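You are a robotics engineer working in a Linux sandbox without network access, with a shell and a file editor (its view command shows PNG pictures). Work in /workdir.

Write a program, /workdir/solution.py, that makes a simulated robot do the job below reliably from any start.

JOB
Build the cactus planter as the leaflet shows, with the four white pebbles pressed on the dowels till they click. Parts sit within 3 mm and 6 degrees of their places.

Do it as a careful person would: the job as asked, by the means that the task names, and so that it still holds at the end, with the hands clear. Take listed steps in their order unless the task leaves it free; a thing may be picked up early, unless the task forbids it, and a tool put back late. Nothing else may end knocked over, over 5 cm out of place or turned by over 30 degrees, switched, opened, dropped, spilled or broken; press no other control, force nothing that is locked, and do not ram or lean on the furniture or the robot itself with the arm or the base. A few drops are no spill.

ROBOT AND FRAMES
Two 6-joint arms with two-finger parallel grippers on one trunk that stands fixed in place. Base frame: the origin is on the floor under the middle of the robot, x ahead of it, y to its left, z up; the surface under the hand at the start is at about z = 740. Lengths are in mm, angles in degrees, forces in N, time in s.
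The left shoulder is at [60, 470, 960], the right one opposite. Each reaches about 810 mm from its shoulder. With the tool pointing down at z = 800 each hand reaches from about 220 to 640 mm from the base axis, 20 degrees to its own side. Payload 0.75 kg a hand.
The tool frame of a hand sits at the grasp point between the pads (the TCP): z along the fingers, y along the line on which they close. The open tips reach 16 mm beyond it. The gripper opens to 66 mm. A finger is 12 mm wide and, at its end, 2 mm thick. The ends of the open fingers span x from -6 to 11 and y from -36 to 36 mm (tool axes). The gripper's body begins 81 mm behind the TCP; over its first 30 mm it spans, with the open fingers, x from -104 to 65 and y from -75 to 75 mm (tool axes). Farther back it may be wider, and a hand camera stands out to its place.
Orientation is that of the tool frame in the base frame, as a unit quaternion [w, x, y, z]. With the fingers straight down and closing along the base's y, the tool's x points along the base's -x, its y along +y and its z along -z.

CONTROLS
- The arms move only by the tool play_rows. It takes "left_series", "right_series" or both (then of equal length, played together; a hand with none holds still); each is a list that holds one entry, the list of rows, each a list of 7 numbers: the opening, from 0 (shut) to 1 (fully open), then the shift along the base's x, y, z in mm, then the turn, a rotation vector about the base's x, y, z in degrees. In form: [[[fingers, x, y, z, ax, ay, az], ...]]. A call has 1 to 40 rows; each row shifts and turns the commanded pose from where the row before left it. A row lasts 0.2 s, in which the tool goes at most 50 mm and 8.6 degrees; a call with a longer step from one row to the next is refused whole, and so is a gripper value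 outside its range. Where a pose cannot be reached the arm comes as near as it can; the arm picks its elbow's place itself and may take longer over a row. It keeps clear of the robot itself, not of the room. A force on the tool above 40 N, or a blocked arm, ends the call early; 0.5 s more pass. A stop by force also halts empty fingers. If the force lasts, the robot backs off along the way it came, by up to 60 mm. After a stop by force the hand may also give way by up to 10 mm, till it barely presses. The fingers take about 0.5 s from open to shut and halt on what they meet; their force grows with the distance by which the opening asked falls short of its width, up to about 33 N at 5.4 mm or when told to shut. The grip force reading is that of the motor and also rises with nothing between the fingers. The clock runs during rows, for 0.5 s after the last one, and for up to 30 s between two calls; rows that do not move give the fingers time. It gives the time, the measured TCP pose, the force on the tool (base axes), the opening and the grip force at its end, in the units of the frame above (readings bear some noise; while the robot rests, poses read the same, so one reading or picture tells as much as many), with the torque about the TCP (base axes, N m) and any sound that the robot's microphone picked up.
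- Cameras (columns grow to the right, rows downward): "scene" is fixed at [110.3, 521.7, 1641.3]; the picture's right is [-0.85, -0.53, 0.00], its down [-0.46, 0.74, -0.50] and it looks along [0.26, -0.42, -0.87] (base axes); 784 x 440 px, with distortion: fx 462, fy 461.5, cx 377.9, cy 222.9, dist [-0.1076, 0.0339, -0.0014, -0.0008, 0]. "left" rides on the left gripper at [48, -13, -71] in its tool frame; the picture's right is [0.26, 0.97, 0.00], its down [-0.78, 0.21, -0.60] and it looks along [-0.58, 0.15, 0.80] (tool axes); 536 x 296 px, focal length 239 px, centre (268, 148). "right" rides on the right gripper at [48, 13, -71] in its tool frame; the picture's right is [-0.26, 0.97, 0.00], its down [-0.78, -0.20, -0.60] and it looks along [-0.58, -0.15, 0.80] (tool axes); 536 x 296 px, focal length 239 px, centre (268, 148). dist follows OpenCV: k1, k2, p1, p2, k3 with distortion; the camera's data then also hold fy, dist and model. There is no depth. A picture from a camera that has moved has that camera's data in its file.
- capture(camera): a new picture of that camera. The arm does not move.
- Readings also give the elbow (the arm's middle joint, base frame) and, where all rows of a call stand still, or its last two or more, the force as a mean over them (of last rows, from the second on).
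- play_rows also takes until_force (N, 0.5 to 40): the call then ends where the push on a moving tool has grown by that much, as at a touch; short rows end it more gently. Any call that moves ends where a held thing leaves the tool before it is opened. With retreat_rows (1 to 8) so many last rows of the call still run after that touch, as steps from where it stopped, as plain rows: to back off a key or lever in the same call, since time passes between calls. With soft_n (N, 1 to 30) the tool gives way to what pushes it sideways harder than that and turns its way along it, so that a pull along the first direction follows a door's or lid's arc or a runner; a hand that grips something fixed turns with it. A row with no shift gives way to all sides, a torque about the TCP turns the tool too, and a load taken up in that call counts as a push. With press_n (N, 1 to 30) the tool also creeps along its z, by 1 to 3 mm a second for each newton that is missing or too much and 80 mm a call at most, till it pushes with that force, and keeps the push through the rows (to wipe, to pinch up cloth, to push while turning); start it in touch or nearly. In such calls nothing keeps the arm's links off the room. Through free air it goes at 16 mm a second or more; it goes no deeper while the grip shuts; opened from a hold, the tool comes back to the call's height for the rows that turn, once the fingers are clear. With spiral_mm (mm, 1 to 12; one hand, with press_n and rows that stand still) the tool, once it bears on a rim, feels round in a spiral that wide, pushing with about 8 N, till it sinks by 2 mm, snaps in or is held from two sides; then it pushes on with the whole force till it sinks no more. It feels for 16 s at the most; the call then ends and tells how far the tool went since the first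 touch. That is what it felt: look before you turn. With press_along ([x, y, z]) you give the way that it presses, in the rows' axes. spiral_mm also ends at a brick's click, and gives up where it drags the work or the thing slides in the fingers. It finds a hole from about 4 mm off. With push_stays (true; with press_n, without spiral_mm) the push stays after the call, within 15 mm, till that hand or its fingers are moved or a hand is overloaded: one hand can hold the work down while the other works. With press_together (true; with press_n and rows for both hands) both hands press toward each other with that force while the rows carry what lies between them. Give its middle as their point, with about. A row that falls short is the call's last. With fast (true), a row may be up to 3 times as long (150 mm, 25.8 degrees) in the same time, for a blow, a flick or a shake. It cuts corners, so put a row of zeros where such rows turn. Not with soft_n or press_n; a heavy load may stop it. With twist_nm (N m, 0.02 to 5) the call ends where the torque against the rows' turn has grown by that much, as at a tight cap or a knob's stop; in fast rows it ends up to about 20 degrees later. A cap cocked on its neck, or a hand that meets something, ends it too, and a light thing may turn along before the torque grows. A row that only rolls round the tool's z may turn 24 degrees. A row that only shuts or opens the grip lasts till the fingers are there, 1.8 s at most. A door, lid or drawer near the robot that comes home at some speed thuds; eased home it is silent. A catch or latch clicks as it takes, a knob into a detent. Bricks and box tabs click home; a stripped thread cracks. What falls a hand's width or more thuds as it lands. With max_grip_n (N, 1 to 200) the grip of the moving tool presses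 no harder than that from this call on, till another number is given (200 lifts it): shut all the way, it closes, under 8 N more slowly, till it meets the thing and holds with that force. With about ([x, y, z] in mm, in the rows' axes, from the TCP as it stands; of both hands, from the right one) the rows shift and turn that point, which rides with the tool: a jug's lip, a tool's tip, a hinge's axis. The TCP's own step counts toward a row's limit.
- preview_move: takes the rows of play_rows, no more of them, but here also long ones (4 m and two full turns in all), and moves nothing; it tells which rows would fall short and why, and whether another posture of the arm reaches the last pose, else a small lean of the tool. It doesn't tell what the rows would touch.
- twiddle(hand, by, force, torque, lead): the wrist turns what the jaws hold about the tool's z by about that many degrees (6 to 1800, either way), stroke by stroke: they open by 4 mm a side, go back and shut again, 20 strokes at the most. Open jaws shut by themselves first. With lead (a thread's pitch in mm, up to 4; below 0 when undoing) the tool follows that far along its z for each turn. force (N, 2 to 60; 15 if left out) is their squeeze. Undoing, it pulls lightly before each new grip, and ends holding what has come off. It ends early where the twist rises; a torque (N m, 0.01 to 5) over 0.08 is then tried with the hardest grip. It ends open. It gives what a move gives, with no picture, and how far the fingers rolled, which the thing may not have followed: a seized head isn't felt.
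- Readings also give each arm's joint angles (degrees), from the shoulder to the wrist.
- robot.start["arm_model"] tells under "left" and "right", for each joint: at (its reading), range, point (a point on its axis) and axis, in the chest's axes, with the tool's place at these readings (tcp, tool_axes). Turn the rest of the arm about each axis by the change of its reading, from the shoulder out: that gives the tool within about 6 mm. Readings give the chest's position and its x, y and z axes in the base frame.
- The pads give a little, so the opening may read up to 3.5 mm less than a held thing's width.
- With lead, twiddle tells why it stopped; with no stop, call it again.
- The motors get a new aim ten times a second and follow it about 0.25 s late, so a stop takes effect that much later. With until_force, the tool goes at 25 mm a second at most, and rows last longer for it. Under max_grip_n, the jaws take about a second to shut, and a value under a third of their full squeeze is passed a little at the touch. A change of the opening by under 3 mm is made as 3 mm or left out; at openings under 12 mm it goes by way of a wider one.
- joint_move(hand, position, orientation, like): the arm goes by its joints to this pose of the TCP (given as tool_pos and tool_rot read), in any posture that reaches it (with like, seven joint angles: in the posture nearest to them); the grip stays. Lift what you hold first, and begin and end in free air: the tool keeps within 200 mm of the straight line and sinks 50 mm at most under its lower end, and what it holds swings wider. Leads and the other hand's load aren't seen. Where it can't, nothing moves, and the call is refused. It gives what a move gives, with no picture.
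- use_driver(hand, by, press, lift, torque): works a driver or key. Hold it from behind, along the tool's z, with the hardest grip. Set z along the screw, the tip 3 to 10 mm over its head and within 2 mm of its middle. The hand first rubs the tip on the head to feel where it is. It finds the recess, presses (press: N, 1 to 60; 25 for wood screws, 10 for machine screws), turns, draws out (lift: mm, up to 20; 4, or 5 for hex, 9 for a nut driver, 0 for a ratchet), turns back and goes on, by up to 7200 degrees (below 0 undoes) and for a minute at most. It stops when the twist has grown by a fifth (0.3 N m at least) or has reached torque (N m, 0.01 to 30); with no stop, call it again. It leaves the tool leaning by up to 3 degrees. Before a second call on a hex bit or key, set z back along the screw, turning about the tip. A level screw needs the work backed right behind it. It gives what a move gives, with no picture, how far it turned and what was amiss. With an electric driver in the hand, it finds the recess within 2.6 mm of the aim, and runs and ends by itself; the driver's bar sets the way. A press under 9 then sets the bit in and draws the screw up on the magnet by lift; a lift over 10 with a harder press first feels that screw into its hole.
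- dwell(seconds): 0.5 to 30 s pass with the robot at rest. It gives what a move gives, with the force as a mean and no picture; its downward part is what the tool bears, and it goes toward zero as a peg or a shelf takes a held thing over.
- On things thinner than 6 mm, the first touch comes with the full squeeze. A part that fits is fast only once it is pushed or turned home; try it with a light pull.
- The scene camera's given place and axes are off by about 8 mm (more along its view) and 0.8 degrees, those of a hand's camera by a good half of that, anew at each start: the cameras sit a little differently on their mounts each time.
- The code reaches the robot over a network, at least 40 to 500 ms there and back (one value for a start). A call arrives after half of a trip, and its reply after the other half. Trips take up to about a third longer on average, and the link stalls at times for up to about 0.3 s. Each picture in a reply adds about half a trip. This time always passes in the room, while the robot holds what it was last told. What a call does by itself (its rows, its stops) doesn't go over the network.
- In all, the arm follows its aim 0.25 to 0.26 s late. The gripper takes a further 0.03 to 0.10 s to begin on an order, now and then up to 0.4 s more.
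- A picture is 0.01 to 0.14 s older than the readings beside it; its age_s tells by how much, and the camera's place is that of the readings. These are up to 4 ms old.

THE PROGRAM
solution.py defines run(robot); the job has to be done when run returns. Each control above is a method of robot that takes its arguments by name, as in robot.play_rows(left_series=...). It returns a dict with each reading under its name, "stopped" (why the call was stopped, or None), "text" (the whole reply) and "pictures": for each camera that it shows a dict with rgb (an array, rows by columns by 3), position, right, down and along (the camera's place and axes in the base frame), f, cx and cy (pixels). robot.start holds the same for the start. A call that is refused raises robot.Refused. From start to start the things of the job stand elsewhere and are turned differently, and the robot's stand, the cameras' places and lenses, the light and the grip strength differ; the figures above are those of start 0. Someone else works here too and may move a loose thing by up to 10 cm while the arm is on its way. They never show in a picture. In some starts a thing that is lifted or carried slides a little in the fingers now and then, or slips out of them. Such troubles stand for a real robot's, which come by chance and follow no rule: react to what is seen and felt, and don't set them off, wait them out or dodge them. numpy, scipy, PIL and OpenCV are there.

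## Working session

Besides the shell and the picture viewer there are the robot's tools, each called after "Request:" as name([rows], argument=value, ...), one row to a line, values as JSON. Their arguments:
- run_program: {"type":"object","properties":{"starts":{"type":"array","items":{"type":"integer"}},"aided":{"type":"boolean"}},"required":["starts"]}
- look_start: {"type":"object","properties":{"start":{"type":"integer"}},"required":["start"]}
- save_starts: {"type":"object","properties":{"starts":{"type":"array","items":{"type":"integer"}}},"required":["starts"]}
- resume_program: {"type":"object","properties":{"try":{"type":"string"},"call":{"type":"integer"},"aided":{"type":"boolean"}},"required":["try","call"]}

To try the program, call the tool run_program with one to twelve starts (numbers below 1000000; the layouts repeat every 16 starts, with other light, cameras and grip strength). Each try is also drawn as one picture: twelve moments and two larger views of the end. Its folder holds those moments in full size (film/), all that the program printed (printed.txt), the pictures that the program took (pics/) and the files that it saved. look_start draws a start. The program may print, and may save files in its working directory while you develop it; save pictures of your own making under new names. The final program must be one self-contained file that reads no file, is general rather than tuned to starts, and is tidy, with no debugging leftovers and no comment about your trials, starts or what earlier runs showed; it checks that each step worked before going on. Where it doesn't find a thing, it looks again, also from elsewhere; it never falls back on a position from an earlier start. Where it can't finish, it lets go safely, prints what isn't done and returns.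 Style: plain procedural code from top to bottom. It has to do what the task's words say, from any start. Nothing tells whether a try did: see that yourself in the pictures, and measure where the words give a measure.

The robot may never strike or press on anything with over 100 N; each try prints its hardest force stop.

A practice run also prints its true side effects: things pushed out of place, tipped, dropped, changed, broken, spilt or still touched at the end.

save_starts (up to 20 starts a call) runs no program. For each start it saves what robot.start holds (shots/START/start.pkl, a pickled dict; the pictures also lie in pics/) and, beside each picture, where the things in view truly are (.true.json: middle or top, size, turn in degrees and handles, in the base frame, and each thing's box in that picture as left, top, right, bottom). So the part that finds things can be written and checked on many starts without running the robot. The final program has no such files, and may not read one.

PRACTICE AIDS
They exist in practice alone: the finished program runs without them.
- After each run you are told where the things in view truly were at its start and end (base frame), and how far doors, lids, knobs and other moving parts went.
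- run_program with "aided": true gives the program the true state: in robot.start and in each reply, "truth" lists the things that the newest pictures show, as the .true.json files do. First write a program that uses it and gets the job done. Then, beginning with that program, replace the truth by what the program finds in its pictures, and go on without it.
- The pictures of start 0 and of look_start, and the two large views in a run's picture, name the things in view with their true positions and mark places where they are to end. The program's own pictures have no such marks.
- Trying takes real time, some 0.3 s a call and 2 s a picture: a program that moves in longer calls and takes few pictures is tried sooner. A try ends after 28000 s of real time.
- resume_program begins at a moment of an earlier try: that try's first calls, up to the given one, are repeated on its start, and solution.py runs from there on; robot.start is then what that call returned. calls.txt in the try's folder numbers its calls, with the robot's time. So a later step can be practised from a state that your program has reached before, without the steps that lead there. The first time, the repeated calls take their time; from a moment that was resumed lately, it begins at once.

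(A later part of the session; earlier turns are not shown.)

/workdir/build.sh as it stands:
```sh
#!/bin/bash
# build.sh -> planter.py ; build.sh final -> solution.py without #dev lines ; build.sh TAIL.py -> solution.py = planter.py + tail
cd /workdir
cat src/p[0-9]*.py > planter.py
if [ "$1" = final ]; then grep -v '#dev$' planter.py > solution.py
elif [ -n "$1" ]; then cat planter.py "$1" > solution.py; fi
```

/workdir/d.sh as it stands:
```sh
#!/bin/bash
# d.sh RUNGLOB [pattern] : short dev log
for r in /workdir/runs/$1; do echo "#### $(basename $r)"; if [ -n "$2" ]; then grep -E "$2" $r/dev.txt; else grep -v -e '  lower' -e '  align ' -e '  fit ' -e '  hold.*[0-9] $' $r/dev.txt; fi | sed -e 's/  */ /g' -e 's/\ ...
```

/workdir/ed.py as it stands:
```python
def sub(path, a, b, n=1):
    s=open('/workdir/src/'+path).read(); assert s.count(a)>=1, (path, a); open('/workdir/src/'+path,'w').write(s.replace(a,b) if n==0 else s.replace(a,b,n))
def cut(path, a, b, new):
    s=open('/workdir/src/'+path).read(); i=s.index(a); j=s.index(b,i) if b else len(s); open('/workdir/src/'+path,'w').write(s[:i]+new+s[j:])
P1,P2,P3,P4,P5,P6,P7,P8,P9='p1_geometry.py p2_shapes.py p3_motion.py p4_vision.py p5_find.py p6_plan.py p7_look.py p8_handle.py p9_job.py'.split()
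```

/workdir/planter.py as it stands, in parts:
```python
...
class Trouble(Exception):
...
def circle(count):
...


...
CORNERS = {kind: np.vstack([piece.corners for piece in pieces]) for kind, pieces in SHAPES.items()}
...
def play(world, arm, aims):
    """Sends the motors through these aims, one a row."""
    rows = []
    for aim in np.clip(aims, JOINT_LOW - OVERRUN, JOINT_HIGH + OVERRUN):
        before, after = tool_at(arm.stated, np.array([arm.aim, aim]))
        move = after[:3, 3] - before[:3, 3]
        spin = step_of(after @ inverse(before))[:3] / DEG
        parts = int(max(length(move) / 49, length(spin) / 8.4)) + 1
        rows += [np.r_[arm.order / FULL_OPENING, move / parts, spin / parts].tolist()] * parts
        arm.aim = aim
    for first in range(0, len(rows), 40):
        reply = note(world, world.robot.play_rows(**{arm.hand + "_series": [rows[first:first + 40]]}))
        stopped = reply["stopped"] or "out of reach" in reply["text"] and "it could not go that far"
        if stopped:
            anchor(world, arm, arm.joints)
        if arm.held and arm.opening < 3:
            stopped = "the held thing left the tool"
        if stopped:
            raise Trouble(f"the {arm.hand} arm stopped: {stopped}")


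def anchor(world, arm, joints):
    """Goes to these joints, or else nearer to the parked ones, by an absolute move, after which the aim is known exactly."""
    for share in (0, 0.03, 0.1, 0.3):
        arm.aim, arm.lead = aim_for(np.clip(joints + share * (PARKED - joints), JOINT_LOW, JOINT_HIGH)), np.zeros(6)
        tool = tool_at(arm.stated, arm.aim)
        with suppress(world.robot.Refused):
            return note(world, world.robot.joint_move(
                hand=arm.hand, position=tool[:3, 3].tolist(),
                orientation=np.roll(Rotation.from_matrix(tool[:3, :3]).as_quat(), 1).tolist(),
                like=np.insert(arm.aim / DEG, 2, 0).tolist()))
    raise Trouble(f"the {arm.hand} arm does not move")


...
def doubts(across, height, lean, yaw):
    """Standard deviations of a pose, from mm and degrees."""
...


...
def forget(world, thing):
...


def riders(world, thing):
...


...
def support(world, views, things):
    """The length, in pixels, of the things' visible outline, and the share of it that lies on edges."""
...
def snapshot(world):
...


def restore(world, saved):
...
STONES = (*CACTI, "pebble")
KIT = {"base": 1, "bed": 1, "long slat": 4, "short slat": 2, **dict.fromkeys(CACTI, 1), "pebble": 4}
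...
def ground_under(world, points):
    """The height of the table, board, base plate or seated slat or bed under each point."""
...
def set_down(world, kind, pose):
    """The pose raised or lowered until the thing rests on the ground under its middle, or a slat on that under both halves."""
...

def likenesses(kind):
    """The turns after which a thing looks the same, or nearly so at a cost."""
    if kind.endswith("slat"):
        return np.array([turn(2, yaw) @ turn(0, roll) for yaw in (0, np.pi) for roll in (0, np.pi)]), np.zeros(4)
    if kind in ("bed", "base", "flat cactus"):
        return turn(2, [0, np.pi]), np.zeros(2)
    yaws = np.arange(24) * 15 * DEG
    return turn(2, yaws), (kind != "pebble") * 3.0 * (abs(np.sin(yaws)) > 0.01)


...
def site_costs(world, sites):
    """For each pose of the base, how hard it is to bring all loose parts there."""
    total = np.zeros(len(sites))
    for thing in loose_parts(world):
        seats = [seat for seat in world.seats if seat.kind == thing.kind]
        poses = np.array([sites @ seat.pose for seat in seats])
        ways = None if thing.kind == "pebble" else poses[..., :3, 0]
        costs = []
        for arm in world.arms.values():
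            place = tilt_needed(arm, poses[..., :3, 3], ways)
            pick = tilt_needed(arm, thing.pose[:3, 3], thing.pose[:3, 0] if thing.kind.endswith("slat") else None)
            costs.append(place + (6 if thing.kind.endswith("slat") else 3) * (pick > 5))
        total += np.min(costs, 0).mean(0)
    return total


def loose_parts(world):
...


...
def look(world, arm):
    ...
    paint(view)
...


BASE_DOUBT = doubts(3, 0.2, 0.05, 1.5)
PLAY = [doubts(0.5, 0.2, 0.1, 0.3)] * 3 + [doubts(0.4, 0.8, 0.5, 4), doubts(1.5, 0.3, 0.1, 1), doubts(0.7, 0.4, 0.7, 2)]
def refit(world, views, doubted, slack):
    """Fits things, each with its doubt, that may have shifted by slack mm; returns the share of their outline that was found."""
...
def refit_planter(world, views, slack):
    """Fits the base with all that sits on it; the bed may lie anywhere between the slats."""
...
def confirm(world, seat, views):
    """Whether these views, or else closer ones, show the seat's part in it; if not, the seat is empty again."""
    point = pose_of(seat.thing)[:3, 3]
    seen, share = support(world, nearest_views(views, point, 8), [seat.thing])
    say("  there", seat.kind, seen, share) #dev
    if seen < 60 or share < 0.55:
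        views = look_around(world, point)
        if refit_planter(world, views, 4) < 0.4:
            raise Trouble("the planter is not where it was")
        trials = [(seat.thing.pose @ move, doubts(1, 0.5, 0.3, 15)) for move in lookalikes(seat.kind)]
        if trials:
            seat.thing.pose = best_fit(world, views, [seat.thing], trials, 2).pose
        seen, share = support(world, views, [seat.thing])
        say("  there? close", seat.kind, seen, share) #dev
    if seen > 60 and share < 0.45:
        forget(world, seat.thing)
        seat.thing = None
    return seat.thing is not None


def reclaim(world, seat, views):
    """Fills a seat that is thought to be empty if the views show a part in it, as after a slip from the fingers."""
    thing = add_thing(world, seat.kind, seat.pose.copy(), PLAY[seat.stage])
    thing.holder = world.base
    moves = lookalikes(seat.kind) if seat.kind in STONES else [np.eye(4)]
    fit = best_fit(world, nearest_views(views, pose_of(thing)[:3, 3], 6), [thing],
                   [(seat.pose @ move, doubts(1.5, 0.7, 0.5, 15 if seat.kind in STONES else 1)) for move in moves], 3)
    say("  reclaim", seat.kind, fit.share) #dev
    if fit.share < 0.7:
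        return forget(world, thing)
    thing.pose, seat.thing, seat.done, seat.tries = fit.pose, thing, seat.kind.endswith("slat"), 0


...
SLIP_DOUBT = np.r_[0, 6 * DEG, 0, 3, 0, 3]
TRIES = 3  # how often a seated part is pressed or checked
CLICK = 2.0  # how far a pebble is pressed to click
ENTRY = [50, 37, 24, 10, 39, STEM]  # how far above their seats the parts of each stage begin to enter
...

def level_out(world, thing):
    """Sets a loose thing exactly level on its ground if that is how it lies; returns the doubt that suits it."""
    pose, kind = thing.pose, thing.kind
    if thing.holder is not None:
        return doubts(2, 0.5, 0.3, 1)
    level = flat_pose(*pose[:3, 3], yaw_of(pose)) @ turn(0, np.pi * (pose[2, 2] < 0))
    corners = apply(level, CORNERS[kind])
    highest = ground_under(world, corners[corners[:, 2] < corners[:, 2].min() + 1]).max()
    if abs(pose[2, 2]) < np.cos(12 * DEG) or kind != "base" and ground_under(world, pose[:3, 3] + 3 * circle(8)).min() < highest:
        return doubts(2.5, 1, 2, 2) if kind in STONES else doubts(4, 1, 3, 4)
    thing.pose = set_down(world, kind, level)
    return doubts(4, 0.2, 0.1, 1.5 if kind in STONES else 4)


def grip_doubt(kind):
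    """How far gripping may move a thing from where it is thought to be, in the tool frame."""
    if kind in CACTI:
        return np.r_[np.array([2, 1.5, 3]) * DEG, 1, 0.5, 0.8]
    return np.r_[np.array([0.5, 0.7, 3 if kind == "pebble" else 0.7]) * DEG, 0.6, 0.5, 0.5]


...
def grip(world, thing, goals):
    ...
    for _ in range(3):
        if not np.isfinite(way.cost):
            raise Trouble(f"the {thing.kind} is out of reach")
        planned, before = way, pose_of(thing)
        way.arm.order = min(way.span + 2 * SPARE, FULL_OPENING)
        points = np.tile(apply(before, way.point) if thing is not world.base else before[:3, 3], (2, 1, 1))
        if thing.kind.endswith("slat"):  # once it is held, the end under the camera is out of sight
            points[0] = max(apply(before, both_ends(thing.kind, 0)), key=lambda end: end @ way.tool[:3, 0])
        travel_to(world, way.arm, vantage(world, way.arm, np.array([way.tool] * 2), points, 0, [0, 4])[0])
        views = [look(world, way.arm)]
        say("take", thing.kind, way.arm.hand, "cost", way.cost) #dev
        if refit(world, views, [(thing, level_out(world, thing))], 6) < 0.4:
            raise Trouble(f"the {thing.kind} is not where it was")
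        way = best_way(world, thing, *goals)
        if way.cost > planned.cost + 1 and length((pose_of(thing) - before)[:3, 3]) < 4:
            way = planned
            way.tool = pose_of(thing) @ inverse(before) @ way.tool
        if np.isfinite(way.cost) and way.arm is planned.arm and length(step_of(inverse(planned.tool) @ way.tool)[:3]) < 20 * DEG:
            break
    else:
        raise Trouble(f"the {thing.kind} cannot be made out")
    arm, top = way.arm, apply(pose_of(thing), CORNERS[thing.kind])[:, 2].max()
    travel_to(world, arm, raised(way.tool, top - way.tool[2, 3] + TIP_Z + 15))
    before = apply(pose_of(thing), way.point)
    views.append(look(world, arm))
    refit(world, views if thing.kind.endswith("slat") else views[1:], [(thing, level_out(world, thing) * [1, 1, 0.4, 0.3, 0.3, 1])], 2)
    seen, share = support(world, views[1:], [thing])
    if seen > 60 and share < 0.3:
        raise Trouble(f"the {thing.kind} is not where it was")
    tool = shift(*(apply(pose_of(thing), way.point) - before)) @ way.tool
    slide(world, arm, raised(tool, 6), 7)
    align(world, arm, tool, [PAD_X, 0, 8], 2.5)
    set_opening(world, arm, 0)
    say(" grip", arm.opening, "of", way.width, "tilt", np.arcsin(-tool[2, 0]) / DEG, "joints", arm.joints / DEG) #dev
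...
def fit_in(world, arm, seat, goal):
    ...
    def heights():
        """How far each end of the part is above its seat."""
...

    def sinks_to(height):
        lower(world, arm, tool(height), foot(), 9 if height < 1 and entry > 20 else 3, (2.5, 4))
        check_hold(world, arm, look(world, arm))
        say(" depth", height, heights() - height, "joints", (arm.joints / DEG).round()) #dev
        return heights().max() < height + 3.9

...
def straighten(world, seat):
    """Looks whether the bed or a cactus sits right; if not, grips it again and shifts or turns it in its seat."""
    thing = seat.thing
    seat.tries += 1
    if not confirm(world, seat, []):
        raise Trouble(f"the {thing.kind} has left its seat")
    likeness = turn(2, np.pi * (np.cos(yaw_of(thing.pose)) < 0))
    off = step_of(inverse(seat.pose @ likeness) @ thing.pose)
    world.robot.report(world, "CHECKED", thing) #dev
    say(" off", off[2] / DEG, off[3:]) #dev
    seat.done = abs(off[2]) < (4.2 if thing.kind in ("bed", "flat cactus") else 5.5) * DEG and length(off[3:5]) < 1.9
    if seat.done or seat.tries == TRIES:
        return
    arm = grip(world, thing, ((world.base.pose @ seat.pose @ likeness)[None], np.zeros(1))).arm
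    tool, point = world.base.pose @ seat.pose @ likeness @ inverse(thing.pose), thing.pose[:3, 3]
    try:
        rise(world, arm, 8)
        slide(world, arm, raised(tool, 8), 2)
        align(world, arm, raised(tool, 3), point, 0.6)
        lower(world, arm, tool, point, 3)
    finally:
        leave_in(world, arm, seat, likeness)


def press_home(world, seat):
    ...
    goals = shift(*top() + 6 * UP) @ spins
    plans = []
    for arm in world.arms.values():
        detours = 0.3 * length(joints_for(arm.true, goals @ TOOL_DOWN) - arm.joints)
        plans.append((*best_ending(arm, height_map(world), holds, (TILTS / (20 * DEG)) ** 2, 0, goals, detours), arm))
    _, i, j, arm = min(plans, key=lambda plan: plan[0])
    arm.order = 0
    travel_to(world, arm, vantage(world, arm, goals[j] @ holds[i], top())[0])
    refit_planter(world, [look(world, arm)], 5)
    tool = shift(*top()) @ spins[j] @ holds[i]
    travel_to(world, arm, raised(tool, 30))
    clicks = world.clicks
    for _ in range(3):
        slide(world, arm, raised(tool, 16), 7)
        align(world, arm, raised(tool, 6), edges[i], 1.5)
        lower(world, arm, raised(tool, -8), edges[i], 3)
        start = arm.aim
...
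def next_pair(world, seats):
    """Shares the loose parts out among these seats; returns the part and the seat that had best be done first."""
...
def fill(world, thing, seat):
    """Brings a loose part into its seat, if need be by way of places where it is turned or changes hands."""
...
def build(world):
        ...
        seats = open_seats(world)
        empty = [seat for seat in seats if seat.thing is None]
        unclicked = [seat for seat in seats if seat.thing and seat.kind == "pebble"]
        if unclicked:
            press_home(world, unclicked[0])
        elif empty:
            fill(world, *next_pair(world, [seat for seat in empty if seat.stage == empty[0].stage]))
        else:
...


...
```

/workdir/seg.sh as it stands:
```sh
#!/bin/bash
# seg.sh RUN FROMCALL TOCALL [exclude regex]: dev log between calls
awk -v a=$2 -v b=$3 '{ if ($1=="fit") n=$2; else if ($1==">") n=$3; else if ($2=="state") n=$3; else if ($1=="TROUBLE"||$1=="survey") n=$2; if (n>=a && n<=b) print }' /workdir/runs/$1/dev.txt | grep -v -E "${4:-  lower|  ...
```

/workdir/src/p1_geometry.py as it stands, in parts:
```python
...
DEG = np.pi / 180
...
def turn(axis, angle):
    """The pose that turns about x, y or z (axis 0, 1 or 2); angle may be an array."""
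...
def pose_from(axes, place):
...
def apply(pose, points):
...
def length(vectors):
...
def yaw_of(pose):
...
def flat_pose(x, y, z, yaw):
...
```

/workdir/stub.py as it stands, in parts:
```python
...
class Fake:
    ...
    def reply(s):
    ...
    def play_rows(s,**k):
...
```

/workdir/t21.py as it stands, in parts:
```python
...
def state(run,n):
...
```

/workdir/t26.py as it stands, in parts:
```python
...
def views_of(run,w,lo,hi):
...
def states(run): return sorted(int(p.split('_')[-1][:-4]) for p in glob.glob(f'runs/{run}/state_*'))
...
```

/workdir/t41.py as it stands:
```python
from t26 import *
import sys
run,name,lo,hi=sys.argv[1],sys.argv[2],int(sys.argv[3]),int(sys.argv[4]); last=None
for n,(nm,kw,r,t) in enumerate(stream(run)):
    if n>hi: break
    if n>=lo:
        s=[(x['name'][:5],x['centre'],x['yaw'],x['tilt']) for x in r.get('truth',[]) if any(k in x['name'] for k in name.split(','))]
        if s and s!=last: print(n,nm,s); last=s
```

```bash
cd /workdir && cat > t46.py <<'E'
from t26 import *
import re,sys,planter
np.set_printoptions(precision=1,suppress=True,linewidth=200)
run='029_start102'
w=state(run,1233); V=views_of(run,w,1234,1239); bed=w.seats[10].thing
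print(refit_planter(w,V,7),bed.pose[:3,3],support(w,V,[bed]))
out=[]; planter.say=lambda *a: out.append(a[2]) if a[0]=='  reclaim' else 0
for d in sorted(glob.glob('runs/029*')+glob.glob('runs/027*'))[int(sys.argv[1])::2]:
    run=d[5:]; txt=open(d+'/dev.txt').read()
    for m in re.finditer(r'survey (\d+) emptied',txt):
        n=int(m.group(1))
        if n not in states(run): continue
        w=state(run,n)
        if not w.seats[0].thing and n>100: continue
        V=views_of(run,w,n-75,n)[-40:]
        first=min([s.stage for s in w.seats if not s.thing]+[5]); res=[]
        for s in w.seats:
            if s.stage==first or s.stage==first-1 and not any(t.thing for t in w.seats if t.stage==first):
                sv=snapshot(w); old=s.thing
                if old: forget(w,old)
                s.thing=None; reclaim(w,s,V); s.thing=old; restore(w,sv)
                res.append('%s%s %.2f'%('+' if old else '-',s.kind[:2],out[-1]))
        print(run,n,' '.join(res),flush=True)
E
(python t46.py 0 > v/o0.txt 2>&1 &  python t46.py 1 > v/o1.txt 2>&1; wait); cat v/o0.txt v/o1.txt | cut -c1-140
```

```text
0.8027120243683511 [ 0.8 -2.4 34.8] (np.float64(617.9726555356721), np.float64(0.9569607759724718))
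027_start84 222 +lo 0.74 +lo 0.81 -sh 0.15 -sh 0.18
027_start91 1059 +be 0.74 -ro 0.32 -ta 0.35 -fl 0.43
027_start91 1127 +be 0.92 -ro 0.39 -ta 0.33 -fl 0.37
027_start91 1195 +be 0.94 -ro 0.35 -ta 0.37 -fl 0.38
027_start91 1263 +be 0.94 -ro 0.38 -ta 0.37 -fl 0.42
029_start102 797 +be 0.96 -ro 0.36 -ta 0.33 -fl 0.38
029_start102 1050 -ro 0.25 +ta 0.79 +fl 0.86
029_start102 1313 +ro 0.83 +ta 0.70 -fl 0.86
029_start102 1375 +ro 0.86 +ta 0.77 -fl 0.85
029_start102 1437 +ro 0.85 +ta 0.67 -fl 0.86
029_start109 695 +pe 0.96 +pe 0.98 +pe 0.91 +pe 0.95 -be 0.34
029_start111 707 +pe 0.96 -pe 0.18 -pe 0.10 -pe 0.84
029_start117 461 +sh 0.85 +sh 0.87 -lo 0.28 -lo 0.19
0.8027120243683511 [ 0.8 -2.4 34.8] (np.float64(617.9726555356721), np.float64(0.9569607759724718))
027_start83 756 +be 0.86 -ro 0.29 -ta 0.26 -fl 0.31
027_start83 824 +be 0.85 -ro 0.30 -ta 0.22 -fl 0.31
027_start83 892 +be 0.95 -ro 0.29 -ta 0.24 -fl 0.36
027_start83 960 +be 0.91 -ro 0.34 -ta 0.29 -fl 0.35
027_start83 1028 +be 0.94 -ro 0.31 -ta 0.31 -fl 0.31
027_start83 1096 +be 0.92 -ro 0.30 -ta 0.29 -fl 0.34
027_start83 1164 +be 0.92 -ro 0.34 -ta 0.34 -fl 0.29
027_start83 1232 +be 0.95 -ro 0.31 -ta 0.27 -fl 0.30
027_start83 1300 +be 0.86 -ro 0.29 -ta 0.30 -fl 0.35
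027_start86 585 -lo 0.41 +lo 0.73
027_start86 649 -lo 0.30 +lo 0.75
027_start86 711 -lo 0.30 +lo 0.70
027_start86 773 -lo 0.25 +lo 0.80
027_start86 835 -lo 0.41 +lo 0.76
027_start86 897 -lo 0.29 +lo 0.71
027_start86 961 -lo 0.38 +lo 0.70
027_start86 1033 -lo 0.30 +lo 0.73
027_start86 1095 -lo 0.22 +lo 0.71
027_start86 1157 -lo 0.22 +lo 0.71
027_start96 223 +lo 0.75 +lo 0.75 -sh 0.19 -sh 0.20
027_start96 826 +be 0.93 -ro 0.39 -ta 0.35 -fl 0.33
029_start106 475 +lo 0.76 +lo 0.80 -pe 0.21 -pe 0.20 -pe 0.19 -pe 0.19
029_start110 232 +lo 0.87 -lo 0.12
029_start110 352 +lo 0.81 +lo 0.89 -sh 0.15 -sh 0.13
029_start97 824 +be 0.95 -ro 0.38 -ta 0.38 -fl 0.40
029_start97 958 +be 0.97 -ro 0.37 -ta 0.36 -fl 0.37
```

```bash
cd /workdir && ./seg.sh 029_start111 560 790 '  lower|  align |fits|recognise|fit |hold' | cut -c1-110 | head -70; python t41.py 029_start111 'finial' 590 645 | cut -c1-200 | tail -5
```

```text
 grip 21.5 of 23.02 tilt -7.0 joints [35.61 24.5 122.99 -0.4 39.51 2.77]
 > gripped 571 pebble true-mine [-0.8 2.5 0.2] z 750.0 tilt 0 /1 dyaw 5 
 SLID pebble 1 0.4 0.85 [-0.09 -0.38 0.48] [0.13 0.39 2.07]
 SLID pebble 1 0.78 0.93 [-0.01 3.52 -0.81] [0.45 0.8 -0.81]
 SLID pebble 1 0.84 0.97 [0.06 1.52 -1.06] [0.49 0.33 -1.01]
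 > aligned 583 pebble true-mine [1.4 2.1 0.4] z 821.0 tilt 3 /2 dyaw 4 
 wiggle 8.12 [-0.85 -1.44 -8.12]
 wiggle 7.5 [-2.06 -3.12 -7.5]
 SLID pebble 1 0.71 0.89 [0.03 5.79 -0.16] [0.94 -0.22 -1.08]
 depth 2.0 [3.69 3.69] joints [60. 46. 65. -3. 73. -12.]
 > SEATED 596 pebble true-mine [0.9 3.4 5.] z 812.0 tilt 29 /0 dyaw 2 
 there pebble 144.23 0.22
 there? close pebble 434.5 0.57
=== state 602 t 1169.2
 touch [-0.26 -0.95 -5.41] tilt 0.0
 push [-0.47 -1.38 -5.41] [0.4 1. 13.7]
 push [-0.84 -1.89 -5.23] [-0.4 0.1 18.5]
 push [-0.64 -1.89 -4.93] [-0.6 -0.4 22.2]
 push [-0.68 -1.97 -4.8] [-2.4 -3.1 27.5]
 push [-0.68 -2.27 -4.7] [-2.4 -2.9 35.2]
 > PRESSED 617 pebble true-mine [1.5 3.4 5.3] z 812.0 tilt 33 /0 dyaw -2 
 touch [-0.85 -1.86 -5.29] tilt 0.0
 push [-1.13 -2.2 -5.09] [-1.2 -1.3 12.9]
 push [-1.48 -2.71 -5.17] [-1.6 -0.9 17.6]
 push [-1.93 -3.12 -4.95] [1.5 3. 25.1]
 push [-2.03 -3.17 -4.48] [1.5 2.5 32.1]
 > PRESSED 628 pebble true-mine [2.5 3.4 5.3] z 812.0 tilt 35 /0 dyaw -3 
 touch [-0.71 -0.79 -5.49] tilt 0.0
 push [-0.56 -1.24 -5.31] [-3.1 -4.5 13.8]
 push [-0.63 -1.71 -5.09] [1.2 3.4 18.9]
 push [-0.73 -2.01 -5.19] [-2.6 -2.8 23.]
 push [-0.7 -2.16 -5.04] [-0.8 1. 30.8]
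 > PRESSED 639 pebble true-mine [2.5 3.4 5.3] z 812.0 tilt 37 /0 dyaw -5 
TROUBLE 639 a pebble did not click
 there pebble 536.92 0.94
 there pebble 485.36 0.41
 there? close pebble 437.81 0.42
survey 707 emptied ['pebble'] missing []
=== state 707 t 1373.8
move part pebble
take pebble right cost 3.25
 grip 21.9 of 23.59 tilt -21.0 joints [56.44 31.3 96.08 12.64 32.69 149.3]
 > gripped 722 pebble true-mine [1.8 -0.4 2.3] z 812.0 tilt 36 /71 dyaw 45 
 SLID pebble 44 0.4 0.94 [0.03 -24.16 -0.22] [1.46 0.21 -2.61]
move part pebble
take pebble right cost 4.67
 grip 23.8 of 24.69 tilt 28.0 joints [41.74 36.66 102.9 43.82 34.66 -98.38]
 > gripped 755 pebble true-mine [1.5 -0.1 0.5] z 752.0 tilt 90 /93 dyaw -3 
take pebble right cost 0.04
 grip 22.8 of 24.25 tilt 0.0 joints [36.29 29.29 109.99 -1.31 40.56 74.84]
 > gripped 781 pebble true-mine [3. 1.2 -0.4] z 758.0 tilt 0 /0 dyaw -3 
 SLID pebble 1 0.22 0.97 [0.03 -0.81 0.52] [-1.1 0.21 -0.25]
633 play_rows [('pebbl', [330.0, -30.0, 812.0], 58.0, 35), ('pebbl', [527.0, -462.0, 750.0], 154.0, 0), ('pebbl', [558.0, -142.0, 750.0], -11.0, 0), ('pebbl', [495.0, 37.0, 807.0], 18.0, 0)]
634 play_rows [('pebbl', [330.0, -30.0, 812.0], 57.0, 36), ('pebbl', [527.0, -462.0, 750.0], 154.0, 0), ('pebbl', [558.0, -142.0, 750.0], -11.0, 0), ('pebbl', [495.0, 37.0, 807.0], 18.0, 0)]
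635 play_rows [('pebbl', [330.0, -30.0, 812.0], 57.0, 37), ('pebbl', [527.0, -462.0, 750.0], 154.0, 0), ('pebbl', [558.0, -142.0, 750.0], -11.0, 0), ('pebbl', [495.0, 37.0, 807.0], 18.0, 0)]
636 play_rows [('pebbl', [330.0, -30.0, 812.0], 56.0, 38), ('pebbl', [527.0, -462.0, 750.0], 154.0, 0), ('pebbl', [558.0, -142.0, 750.0], -11.0, 0), ('pebbl', [495.0, 37.0, 807.0], 18.0, 0)]
639 play_rows [('pebbl', [330.0, -30.0, 812.0], 56.0, 37), ('pebbl', [527.0, -462.0, 750.0], 154.0, 0), ('pebbl', [558.0, -142.0, 750.0], -11.0, 0), ('pebbl', [495.0, 37.0, 807.0], 18.0, 0)]
```

```bash
cd /workdir && cat runs/029*/dev.txt | grep -E '^ depth 2.0' | awk '{gsub(/[\[\]]/," "); printf "%s ", $3}'; echo; cat > e2.py <<'E'
from ed import *
sub(P7,"if fit.share < 0.7:","if fit.share < 0.65:")
sub(P7,"if refit_planter(world, views, 4) < 0.4:","if refit_planter(world, views, 6) < 0.4:")
sub(P7,'''    for thing in loose_parts(world):
        forget(world, thing)
    for kind in KIT:''','''    for thing in loose_parts(world):
        forget(world, thing)
    for seat in seats_due(world):
        if seat.kind != "pebble":
            reclaim(world, seat, views)
    for kind in KIT:''')
sub(P6,'''def likenesses(kind):''','''def seats_due(world):
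    """The empty seats of the leaflet's first unfinished step."""
    empty = [seat for seat in world.seats if seat.thing is None]
    return [seat for seat in empty if seat.stage == empty[0].stage]


def likenesses(kind):''')
sub(P9,'''        empty = [seat for seat in seats if seat.thing is None]
''','')
sub(P9,'''        elif empty:
            fill(world, *next_pair(world, [seat for seat in empty if seat.stage == empty[0].stage]))''','''        elif seats_due(world):
            fill(world, *next_pair(world, seats_due(world)))''')
cut(P8,'def level_out(','def grip_doubt(','''def level_out(world, thing):
    """Sets a loose thing exactly level on its ground if that is how it lies; returns the doubt that suits it."""
    pose, kind = thing.pose, thing.kind
    level = flat_pose(*pose[:3, 3], yaw_of(pose)) @ turn(0, np.pi * (pose[2, 2] < 0))
    corners = apply(level, CORNERS[kind])
    highest = ground_under(world, corners[corners[:, 2] < corners[:, 2].min() + 1]).max()
    if abs(pose[2, 2]) < np.cos(12 * DEG) or kind != "base" and ground_under(world, pose[:3, 3] + 3 * circle(8)).min() < highest:
        return doubts(2.5, 1, 2, 2) if kind in STONES else doubts(4, 1, 3, 4)
    thing.pose = set_down(world, kind, level)
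    return doubts(4, 0.2, 0.1, 1.5 if kind in STONES else 4)


def sight_part(world, views, thing, slack, scale=1):
    """Fits a part that is about to be gripped; one in its seat is fitted together with the planter."""
    if thing.holder is None:
        return refit(world, views, [(thing, level_out(world, thing) * scale)], slack)
    return refit(world, views, [(world.base, BASE_DOUBT)] + [(part, PLAY[0]) for part in riders(world, world.base)], slack)


''')
sub(P8,"if refit(world, views, [(thing, level_out(world, thing))], 6) < 0.4:","if sight_part(world, views, thing, 6) < 0.4:")
sub(P8,'''refit(world, views if thing.kind.endswith("slat") else views[1:], [(thing, level_out(world, thing) * [1, 1, 0.4, 0.3, 0.3, 1])], 2)''',
 '''sight_part(world, views if thing.kind.endswith("slat") else views[1:], thing, 2, [1, 1, 0.4, 0.3, 0.3, 1])''')
sub(P8,'''points, 0, [0, 4])[0])
''','''points, 0, [0, 4])[0])
        anchor(world, way.arm, way.arm.joints)
''')
sub(P8,'''    refit_planter(world, [look(world, arm)], 5)
''','''    anchor(world, arm, arm.joints)
    refit_planter(world, [look(world, arm)], 5)
''')
sub(P3,'''by an absolute move, after which the aim is known exactly."""''','''by an absolute move.

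    Afterwards the aim is known exactly, whereas over many rows small errors add up."""''')
sub(P8,'''    seat.done = abs(off[2]) < (4.2 if thing.kind in ("bed", "flat cactus") else 5.5) * DEG and length(off[3:5]) < 1.9
    if seat.done or seat.tries == TRIES:
        return''','''    error = max(abs(off[2]) / (6 * DEG), length(off[3:5]) / (2 if thing.kind == "bed" else 3))
    if error < 0.65 + 0.05 * seat.tries or seat.tries == TRIES:
        seat.done = error < 1
        return''')
sub(P8,"TRIES = 3 ","TRIES = 4 ")
E
python e2.py && ./build.sh && cat stub.py | head -80
```

```text
-0.05 0.33 -1.24 -0.83 -0.88 -1.26 0.64 0.71 -0.1 0.51 0.25 -0.32 0.9 -0.01 -0.46 0.26 -0.45 0.01 -0.44 -0.98 -0.15 -0.56 5.45 7.63 -0.77 -0.53 2.16 3.69 -0.01 0.11 -1.03 0.1 -0.96 -0.87 -1.27 0.5 0.23 -0.55 0.24 0.55 1.33 0.9 1.61 0.1 -0.41 1.1 0.32 0.63 -0.55 -0.14 -0.76 
"""planner-only run: ideal arm, perfect sight"""
from dev import *
import planter as P, sys, t, traceback
class Fake:
    class Refused(Exception): pass
    def __init__(s,w): s.w=w; s.n=0; s.t=0; s.aim={}; s.open={h:66. for h in HANDS}; s.gap=1e9; s.last={'left_ft_force':0,'right_ft_force':0}; s.ev=[]; s.click=False
    def keep(s,w): pass
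    def report(s,w,word,th): s.ev.append(word[0]) if word in('FAILED',) else 0
    def reply(s):
        s.n+=1; r={'time':s.t,'stopped':None,'text':''}
        if s.click: r['heard']='click'; s.click=False
        for h,a in s.w.arms.items():
            q=joints_for(a.stated,s.aim[h]); q=q-a.lead; q=q-(aim_for(q)-q); T=tool_at(a.stated,q)
            r.update({h+'_tool_pos':T[:3,3],h+'_tool_rot':np.roll(Rotation.from_matrix(T[:3,:3]).as_quat(),1),h+'_gripper_width':s.open[h],h+'_ft_force':[0,0,0]})
        return r
    def play_rows(s,**k):
        (h,rows),=k.items(); h=h[:-7]
        for row in rows[0]:
            a=s.aim[h].copy(); a[:3,:3]=Rotation.from_rotvec(np.array(row[4:])*DEG).as_matrix()@a[:3,:3]; a[:3,3]+=row[1:4]; s.aim[h]=a; s.t+=.2
            s.gap=min(s.gap,trunk_gap(a)+206); s.open[h]=row[0]*66 if row[0]>0 else s.width
        s.t+=1.2; return s.reply()
def run_one(n,verbose=False):
    w=t.saved(n); w=w[0] if isinstance(w,tuple) else w
    w.seats=leaflet(); w.setbacks=0; w.surveys=1; w.clicks=0; w.time=0; w.dice=np.random.default_rng(0); w.robot=F=Fake(w); log=[]
    for h,a in w.arms.items(): a.joints=PARKED.copy(); a.aim=aim_for(PARKED); a.lead=np.zeros(6); a.held=None; a.order=a.opening=66.; F.aim[h]=tool_at(a.stated,a.aim)
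    def say(*a):
        if a[0] in('take','move part','TROUBLE',' no way with this hold','dragged'): log.append({'take':lambda:'%s%s%.0f'%(a[1][:2],a[2][0].upper(),a[4]),'move part':lambda:'>','TROUBLE':lambda:'!'+a[2],' no way with this hold':lambda:'NOWAY','dragged':lambda:''}[a[0]]())
    P.say=say; P.look=lambda w,a:(setattr(F,'t',F.t+1),None)[1]; P.refit=lambda *a:1.; P.support=lambda *a:(100,1.); P.check_hold=lambda *a:1.; P.find_base=lambda *a:0; P.wake=lambda w:0; P.new_world=lambda r:w
    P.survey=lambda w:setattr(w,'surveys',w.surveys+1)
    def confirm(w,s,v):
        if not v: P.look_around(w,pose_of(s.thing)[:3,3])
        return True
    P.confirm=confirm
    def study_(w,th):
        P.look_around(w,th.pose[:3,3],th.pose[:3,2] if th.kind=='pebble' else UP); l=lean_of(th.pose)/DEG; p=th.pose
        if th.kind=='pebble':
            z=p[:3,2]; R=np.eye(4) if l<45 else turn(0,np.pi) if l>135 else turn(2,np.arctan2(z[1],z[0]))@turn(1,np.pi/2)
            th.pose=set_down(w,th.kind,shift(*p[:3,3])@R)
        elif th.kind.endswith('slat') and abs(p[2,2])<.95 and getattr(th,'put',0): th.pose=set_down(w,th.kind,flat_pose(*p[:3,3],yaw_of(p)))
        return th
    P.study=study_
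    def bw(*a,**k):
        way=best_way(*a,**k); F.width=getattr(way,'width',0); return way
    P.best_way=bw
    def pd(w,a,g): a.held.put=1; return put_down(w,a,g)
    P.put_down=pd
    def push_(*a): F.click=True; push(*a)
    P.push=push_
    def ph(*a): F.width=0; press_home(*a)
    P.press_home=ph
    def st(w,s):
        if not s.tries and s.kind in('bed','tall cactus'): s.thing.pose=s.thing.pose@shift(2.5)
        straighten(w,s)
    P.straighten=st
    t0=time.process_time(); out=[]; P.print=lambda s:out.append(s) if not s.startswith('Look') else 0
    try: P.run(F)
    except Exception: out.append(traceback.format_exc()[-600:])
    print(n%16,' '.join(log)[:260],''.join(F.ev),'| wrist %.0f t %.0f cpu %.0f'%(F.gap,F.t,time.process_time()-t0),out[:2],flush=True)
if __name__=='__main__':
    for n in sys.argv[1:]: run_one(32+int(n))
```

```bash
cd /workdir && cat > e3.py <<'E'
from ed import *
sub(P8,'''    error = max(abs(off[2]) / (6 * DEG), length(off[3:5]) / (2 if thing.kind == "bed" else 3))
''','''    error = max(abs(off[2]) / (LEEWAY[thing.kind][0] * DEG), length(off[3:5]) / LEEWAY[thing.kind][1])
''')
sub(P8,'''CLICK = 2.0 ''','''LEEWAY = {"bed": (6, 2), "flat cactus": (6, 2.7), "tall cactus": (8, 2.7), "round cactus": (8, 2.7)}  # degrees and mm
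CLICK = 2.0 ''')
sub(P8,"return heights().max() < height + 3.9",'''return heights().max() < height + (3 if thing.kind == "pebble" else 3.9)''')
s=open('stub.py').read()
s=s.replace("    def play_rows(s,**k):","    def joint_move(s,hand,position,orientation,like):\n        s.aim[hand]=pose_from(Rotation.from_quat(np.roll(orientation,-1)).as_matrix(),position); s.t+=1; return s.reply()\n    def play_rows(s,**k):")
open('stub.py','w').write(s)
E
python e3.py && ./build.sh && (python stub.py 0 1 2 3 4 5 6 7 > v/o0.txt 2>&1 & python stub.py 8 9 10 11 12 13 14 15 > v/o1.txt 2>&1; wait); cat v/o0.txt v/o1.txt | cut -c1-260
```

```text
0 baL2  loL1 loL0 shR3 shL2 loL1 loL0 peR2 peL0 peR0 peR0 beR1 > taR2 taR1 flR1 roR2 taR0 beL1  | wrist 204 t 1461 cpu 48 ['The planter is built.']
1 > loL5 > taR3 baR1  loL2 loL1 shR6 shL1 loL2 loL2 peR1 peR0 peR0 peR0 peR0 beR0 flR5 roR0 taR0 taR0 beR0  | wrist 221 t 1548 cpu 47 ['The planter is built.']
2 > loL2 baL0  loL1 loL1 shR7 shL2 loL2 loL2 peR1 peL0 peR0 peR0 beR0 > flL7 flL1 roR1 taR0 taR0 beL1  | wrist 237 t 1555 cpu 46 ['The planter is built.']
3 > peL0 baL0  loL1 loL0 shL1 shL1 loL1 loL1 peL2 peL0 peL0 peL0 beR2 flL7 roR3 taR0 taL0 beL0  | wrist 219 t 1458 cpu 46 ['The planter is built.']
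4 baL0  loL1 loL0 shL1 shL1 loL1 loL0 peR4 peR3 peR2 peL0 beR1 roR1 taR1 flR0 taR0 beL0  | wrist 230 t 1405 cpu 40 ['The planter is built.']
5 > loL2 > shL4 > peR1 baL1  loL2 loL1 > shL1 shR0 shL1 loL2 loL1 peR1 peR1 peR1 peR0 beR1 > roR13 roL10 flR2 taR0 taL0 roL0 beL0  | wrist 209 t 1850 cpu 61 ['The planter is built.']
6 > loL1 > peR0 baR1  loL1 loL0 shL2 shL2 loL1 loL0 peR1 peL1 peR1 peR0 beR1 roR1 taR0 flR0 taR0 beL0  | wrist 229 t 1566 cpu 52 ['The planter is built.']
7 > flR4 > peR1 baL0  loL2 loL1 shL2 shL1 loL7 loL1 peR2 peR1 peR0 peR0 beR0 taR0 roR2 flR0 taR0 beR0  | wrist 210 t 1558 cpu 52 ['The planter is built.']
8 > shL1 > peR0 baL1  loL1 loL0 > shL1 shR0 shL1 loL1 loL1 peR1 peR1 peR0 peR0 beR1 flR1 taR1 roR1 taL0 beL1  | wrist 246 t 1603 cpu 52 ['The planter is built.']
9 > shR2 baL1  loL1 loL0 shL0 shR0 loL1 loL0 peR1 peR1 peR0 peR0 beR0 taR1 roR1 flR0 taR0 beR0  | wrist 253 t 1521 cpu 44 ['The planter is built.']
10 > shL1 > peR1 baL0  loL1 loL0 > shL31 shR0 shL0 loL1 loL1 > peR9 peR1 peR3 peR0 peR0 beR0 flR1 taR1 roR1 taR0 beL1  | wrist 224 t 1672 cpu 57 ['The planter is built.']
11 > shR1 > taR4 > peR1 baR3  loL2 loL2 > shL28 shL0 shR0 loL2 loL2 > peR8 > peR7 peR0 peR1 peR0 peR0 beR0 flR1 roR1 taR0 taR0 beR0  | wrist 218 t 1792 cpu 66 ['The planter is built.']
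12 > peR0 > peR0 baR0  loL3 loL2 shL3 shR2 loR6 loL2 peR0 peR0 peR0 peR0 beR0 taR1 flR0 roR0 taR0 beR0  | wrist 245 t 1501 cpu 53 ['The planter is built.']
13 > peL0 baR0  loL2 loL1 shL1 shL1 loL3 loL1 peR5 peR3 peR0 peL0 beR0 flR2 roR1 taR1 taR0 beL0  | wrist 208 t 1491 cpu 48 ['The planter is built.']
14 > shL3 baR0  loL1 loL1 > shL2 shR0 shL0 loL2 loL1 peR1 peR0 peR1 peR0 beR0 taR2 flR1 roR0 taR0 beR1  | wrist 221 t 1538 cpu 48 ['The planter is built.']
15 > loR2 baR0  loR0 loL0 > shL26 shL1 shL0 loL2 loL0 peR2 peR1 peR0 peR0 beR0 roR2 flR1 taR0 taR0 beR1  | wrist 214 t 1525 cpu 48 ['The planter is built.']
```

```bash
cd /workdir; ./d.sh '029*' 'TROUBLE|FAILED' | cut -c1-110; ./seg.sh 029_start106 400 414 '  lower|  align |fits|recognise|hold' | tail -8; python t41.py 029_start106 finial 385 412 | cut -c1-190 | tail -3
```

```text
#### 029_start102
 > FAILED 186 long slat true-mine [0.2 -0. -1.1] z 765.0 tilt 1 /2 dyaw -0 
 > FAILED 325 short slat true-mine [0.5 1.2 0.7] z 814.0 tilt 0 /0 dyaw 1 
 > FAILED 684 bed true-mine [0.7 0.4 0.2] z 799.0 tilt 9 /9 dyaw 0 
TROUBLE 732 the right arm stopped: the held thing left the tool
 > FAILED 831 round cactus true-mine [-0.4 0.5 2.4] z 835.0 tilt 1 /1 dyaw 5 
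TROUBLE 982 the left arm stopped: it could not go that far
TROUBLE 1239 the planter is not where it was
TROUBLE 1313 a flat cactus is not to be seen
TROUBLE 1375 a flat cactus is not to be seen
TROUBLE 1437 a flat cactus is not to be seen
#### 029_start106
TROUBLE 413 the pebble was not gripped
#### 029_start107
 > FAILED 388 long slat true-mine [-0.1 0.7 -0.2] z 814.0 tilt 0 /1 dyaw -1 
 > FAILED 411 long slat true-mine [0.7 0.5 0.] z 814.0 tilt 0 /1 dyaw -0 
 > FAILED 429 long slat true-mine [0.5 0.3 0.2] z 814.0 tilt 1 /1 dyaw -0 
 > FAILED 486 long slat true-mine [1.3 0.3 0.5] z 814.0 tilt 0 /0 dyaw -0 
 > FAILED 827 bed true-mine [-0.5 0.2 1.] z 823.0 tilt 0 /0 dyaw 0 
#### 029_start108
 > FAILED 341 long slat true-mine [-3.2 1.9 -0.5] z 791.0 tilt 0 /1 dyaw 0 
#### 029_start109
 > FAILED 365 long slat true-mine [0.4 -0.5 0.7] z 814.0 tilt 1 /1 dyaw -1 
 > FAILED 384 long slat true-mine [-2.5 0.5 -0.3] z 814.0 tilt 1 /2 dyaw -1 
TROUBLE 630 the right arm stopped: the held thing left the tool
 > FAILED 775 flat cactus true-mine [0.4 -0.4 0.3] z 841.0 tilt 1 /0 dyaw -1 
 > FAILED 879 tall cactus true-mine [0.3 -0.5 0.4] z 845.0 tilt 3 /0 dyaw 1 
 > FAILED 899 tall cactus true-mine [0.6 0.1 0.4] z 845.0 tilt 3 /2 dyaw 1 
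#### 029_start110
TROUBLE 167 the left arm stopped: the held thing left the tool
 > FAILED 259 long slat true-mine [0.6 -0.4 1.4] z 814.0 tilt 0 /0 dyaw 0 
TROUBLE 290 the short slat is not where it was
 > FAILED 674 pebble true-mine [0.5 -1.5 0.5] z 815.0 tilt 2 /1 dyaw -4 
 > FAILED 693 pebble true-mine [-0.4 -0.4 0.4] z 817.0 tilt 2 /0 dyaw -4 
 > FAILED 972 round cactus true-mine [-0.8 0.2 0.9] z 835.0 tilt 1 /1 dyaw -2 
 > FAILED 991 round cactus true-mine [-1.1 0.1 1.1] z 835.0 tilt 1 /1 dyaw -2 
 > FAILED 1010 round cactus true-mine [-0.7 1. 1.1] z 835.0 tilt 1 /0 dyaw -2 
 > FAILED 1029 round cactus true-mine [-1. 0.3 0.8] z 835.0 tilt 1 /1 dyaw -2 
 > FAILED 1047 round cactus true-mine [-0.7 1.4 1.1] z 835.0 tilt 1 /1 dyaw -2 
 > FAILED 1064 round cactus true-mine [-1.4 0.5 0.9] z 835.0 tilt 1 /1 dyaw -2 
 > FAILED 1112 round cactus true-mine [-0.5 0.4 0.9] z 835.0 tilt 0 /1 dyaw -1 
#### 029_start111
 > FAILED 147 long slat true-mine [-0.8 0.2 1.] z 814.0 tilt 0 /1 dyaw -1 
 > FAILED 165 long slat true-mine [-0.6 -1. 0.5] z 808.0 tilt 4 /4 dyaw 1 
 > FAILED 233 long slat true-mine [0.1 -1.3 0.] z 807.0 tilt 3 /3 dyaw -0 
 > FAILED 252 long slat true-mine [-1. -0. 0.8] z 814.0 tilt 0 /1 dyaw 0 
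 > FAILED 376 short slat true-mine [0.3 -0.4 0.3] z 814.0 tilt 0 /0 dyaw -0 
 > FAILED 396 short slat true-mine [0.6 -0.7 -0.6] z 814.0 tilt 0 /1 dyaw -0 
TROUBLE 639 a pebble did not click
 > FAILED 955 bed true-mine [0.2 0.4 1.2] z 823.0 tilt 0 /0 dyaw 1 
#### 029_start112
TROUBLE 88 the long slat is not where it was
 > FAILED 332 long slat true-mine [1. 0.5 0.1] z 809.0 tilt 3 /2 dyaw -1 
#### 029_start117
TROUBLE 396 the left arm stopped: the held thing left the tool
 > FAILED 776 bed true-mine [-0.1 -1.1 1.] z 804.0 tilt 5 /5 dyaw -0 
 > FAILED 944 flat cactus true-mine [-1. 0.9 0.9] z 841.0 tilt 1 /1 dyaw -3 
 > FAILED 961 flat cactus true-mine [-0.8 0.6 0.9] z 841.0 tilt 1 /1 dyaw -3 
 > FAILED 980 flat cactus true-mine [-1.4 1.1 0.8] z 841.0 tilt 2 /1 dyaw -3 
#### 029_start97
TROUBLE 87 the left arm stopped: the held thing left the tool
 > FAILED 374 short slat true-mine [0.4 -0.9 1.] z 814.0 tilt 0 /1 dyaw -0 
 > FAILED 392 short slat true-mine [-0.1 -1.2 1.5] z 814.0 tilt 0 /1 dyaw -0 
TROUBLE 759 the right arm stopped: the held thing left the tool
TROUBLE 893 the right arm stopped: the held thing left the tool
#### 029_start98
 > FAILED 267 short slat true-mine [-0.2 -0.8 1.1] z 814.0 tilt 0 /1 dyaw 1 
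#### 029_start99
TROUBLE 102 the base is not where it was
 > FAILED 218 long slat true-mine [3.3 -0.9 0.5] z 765.0 tilt 1 /2 dyaw -0 
 > FAILED 237 long slat true-mine [3.2 0.4 2.4] z 814.0 tilt 0 /0 dyaw 1 
 > FAILED 256 long slat true-mine [3.3 0.7 2.7] z 814.0 tilt 0 /0 dyaw 0 
 > FAILED 275 long slat true-mine [3.3 0.4 2.8] z 814.0 tilt 0 /0 dyaw 0 
 > FAILED 295 long slat true-mine [3.4 0.3 2.8] z 814.0 tilt 0 /1 dyaw 0 
 > FAILED 316 long slat true-mine [2.9 0.5 2.7] z 814.0 tilt 0 /1 dyaw 0 
 fit 404 pebble [189.1 0.65] [3.15 0.8 -0.76 -0.57 -0.2 -0.91] [0.64 0.65]
 fit 406 pebble [208.38 0.71] [2.08 0.27 -0.51 0.12 -0.02 0.09] [0.71 0.71]
 grip 23.5 of 20.0 tilt 0.0 joints [35.19 51.3 67.43 -4.72 50.45 120.68]
TROUBLE 413 the pebble was not gripped
410 play_rows [('pebbl', [628.0, -70.0, 750.0], 140.0, 0), ('pebbl', [342.0, -72.0, 750.0], -11.0, 0), ('pebbl', [536.0, -146.0, 753.0], 9.0, 90), ('pebbl', [364.0, -130.0, 750.0], 89.0, 0)]
411 play_rows [('pebbl', [628.0, -70.0, 750.0], 140.0, 0), ('pebbl', [342.0, -72.0, 750.0], -11.0, 0), ('pebbl', [537.0, -146.0, 752.0], 9.0, 90), ('pebbl', [364.0, -130.0, 750.0], 89.0, 0)]
412 play_rows [('pebbl', [628.0, -70.0, 750.0], 140.0, 0), ('pebbl', [342.0, -72.0, 750.0], -11.0, 0), ('pebbl', [538.0, -145.0, 751.0], 9.0, 90), ('pebbl', [364.0, -130.0, 750.0], 89.0, 0)]
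```

```bash
cd /workdir && ./build.sh tail_dev.py && cat v/opts.json && python -c "import ast;ast.parse(open('solution.py').read())" && df -h /workdir | tail -1 && du -sh runs
```

```text
{"set":{"PATIENCE":2700}}
/dev/vda        252G   18G   64G  22% /
15G	runs
```

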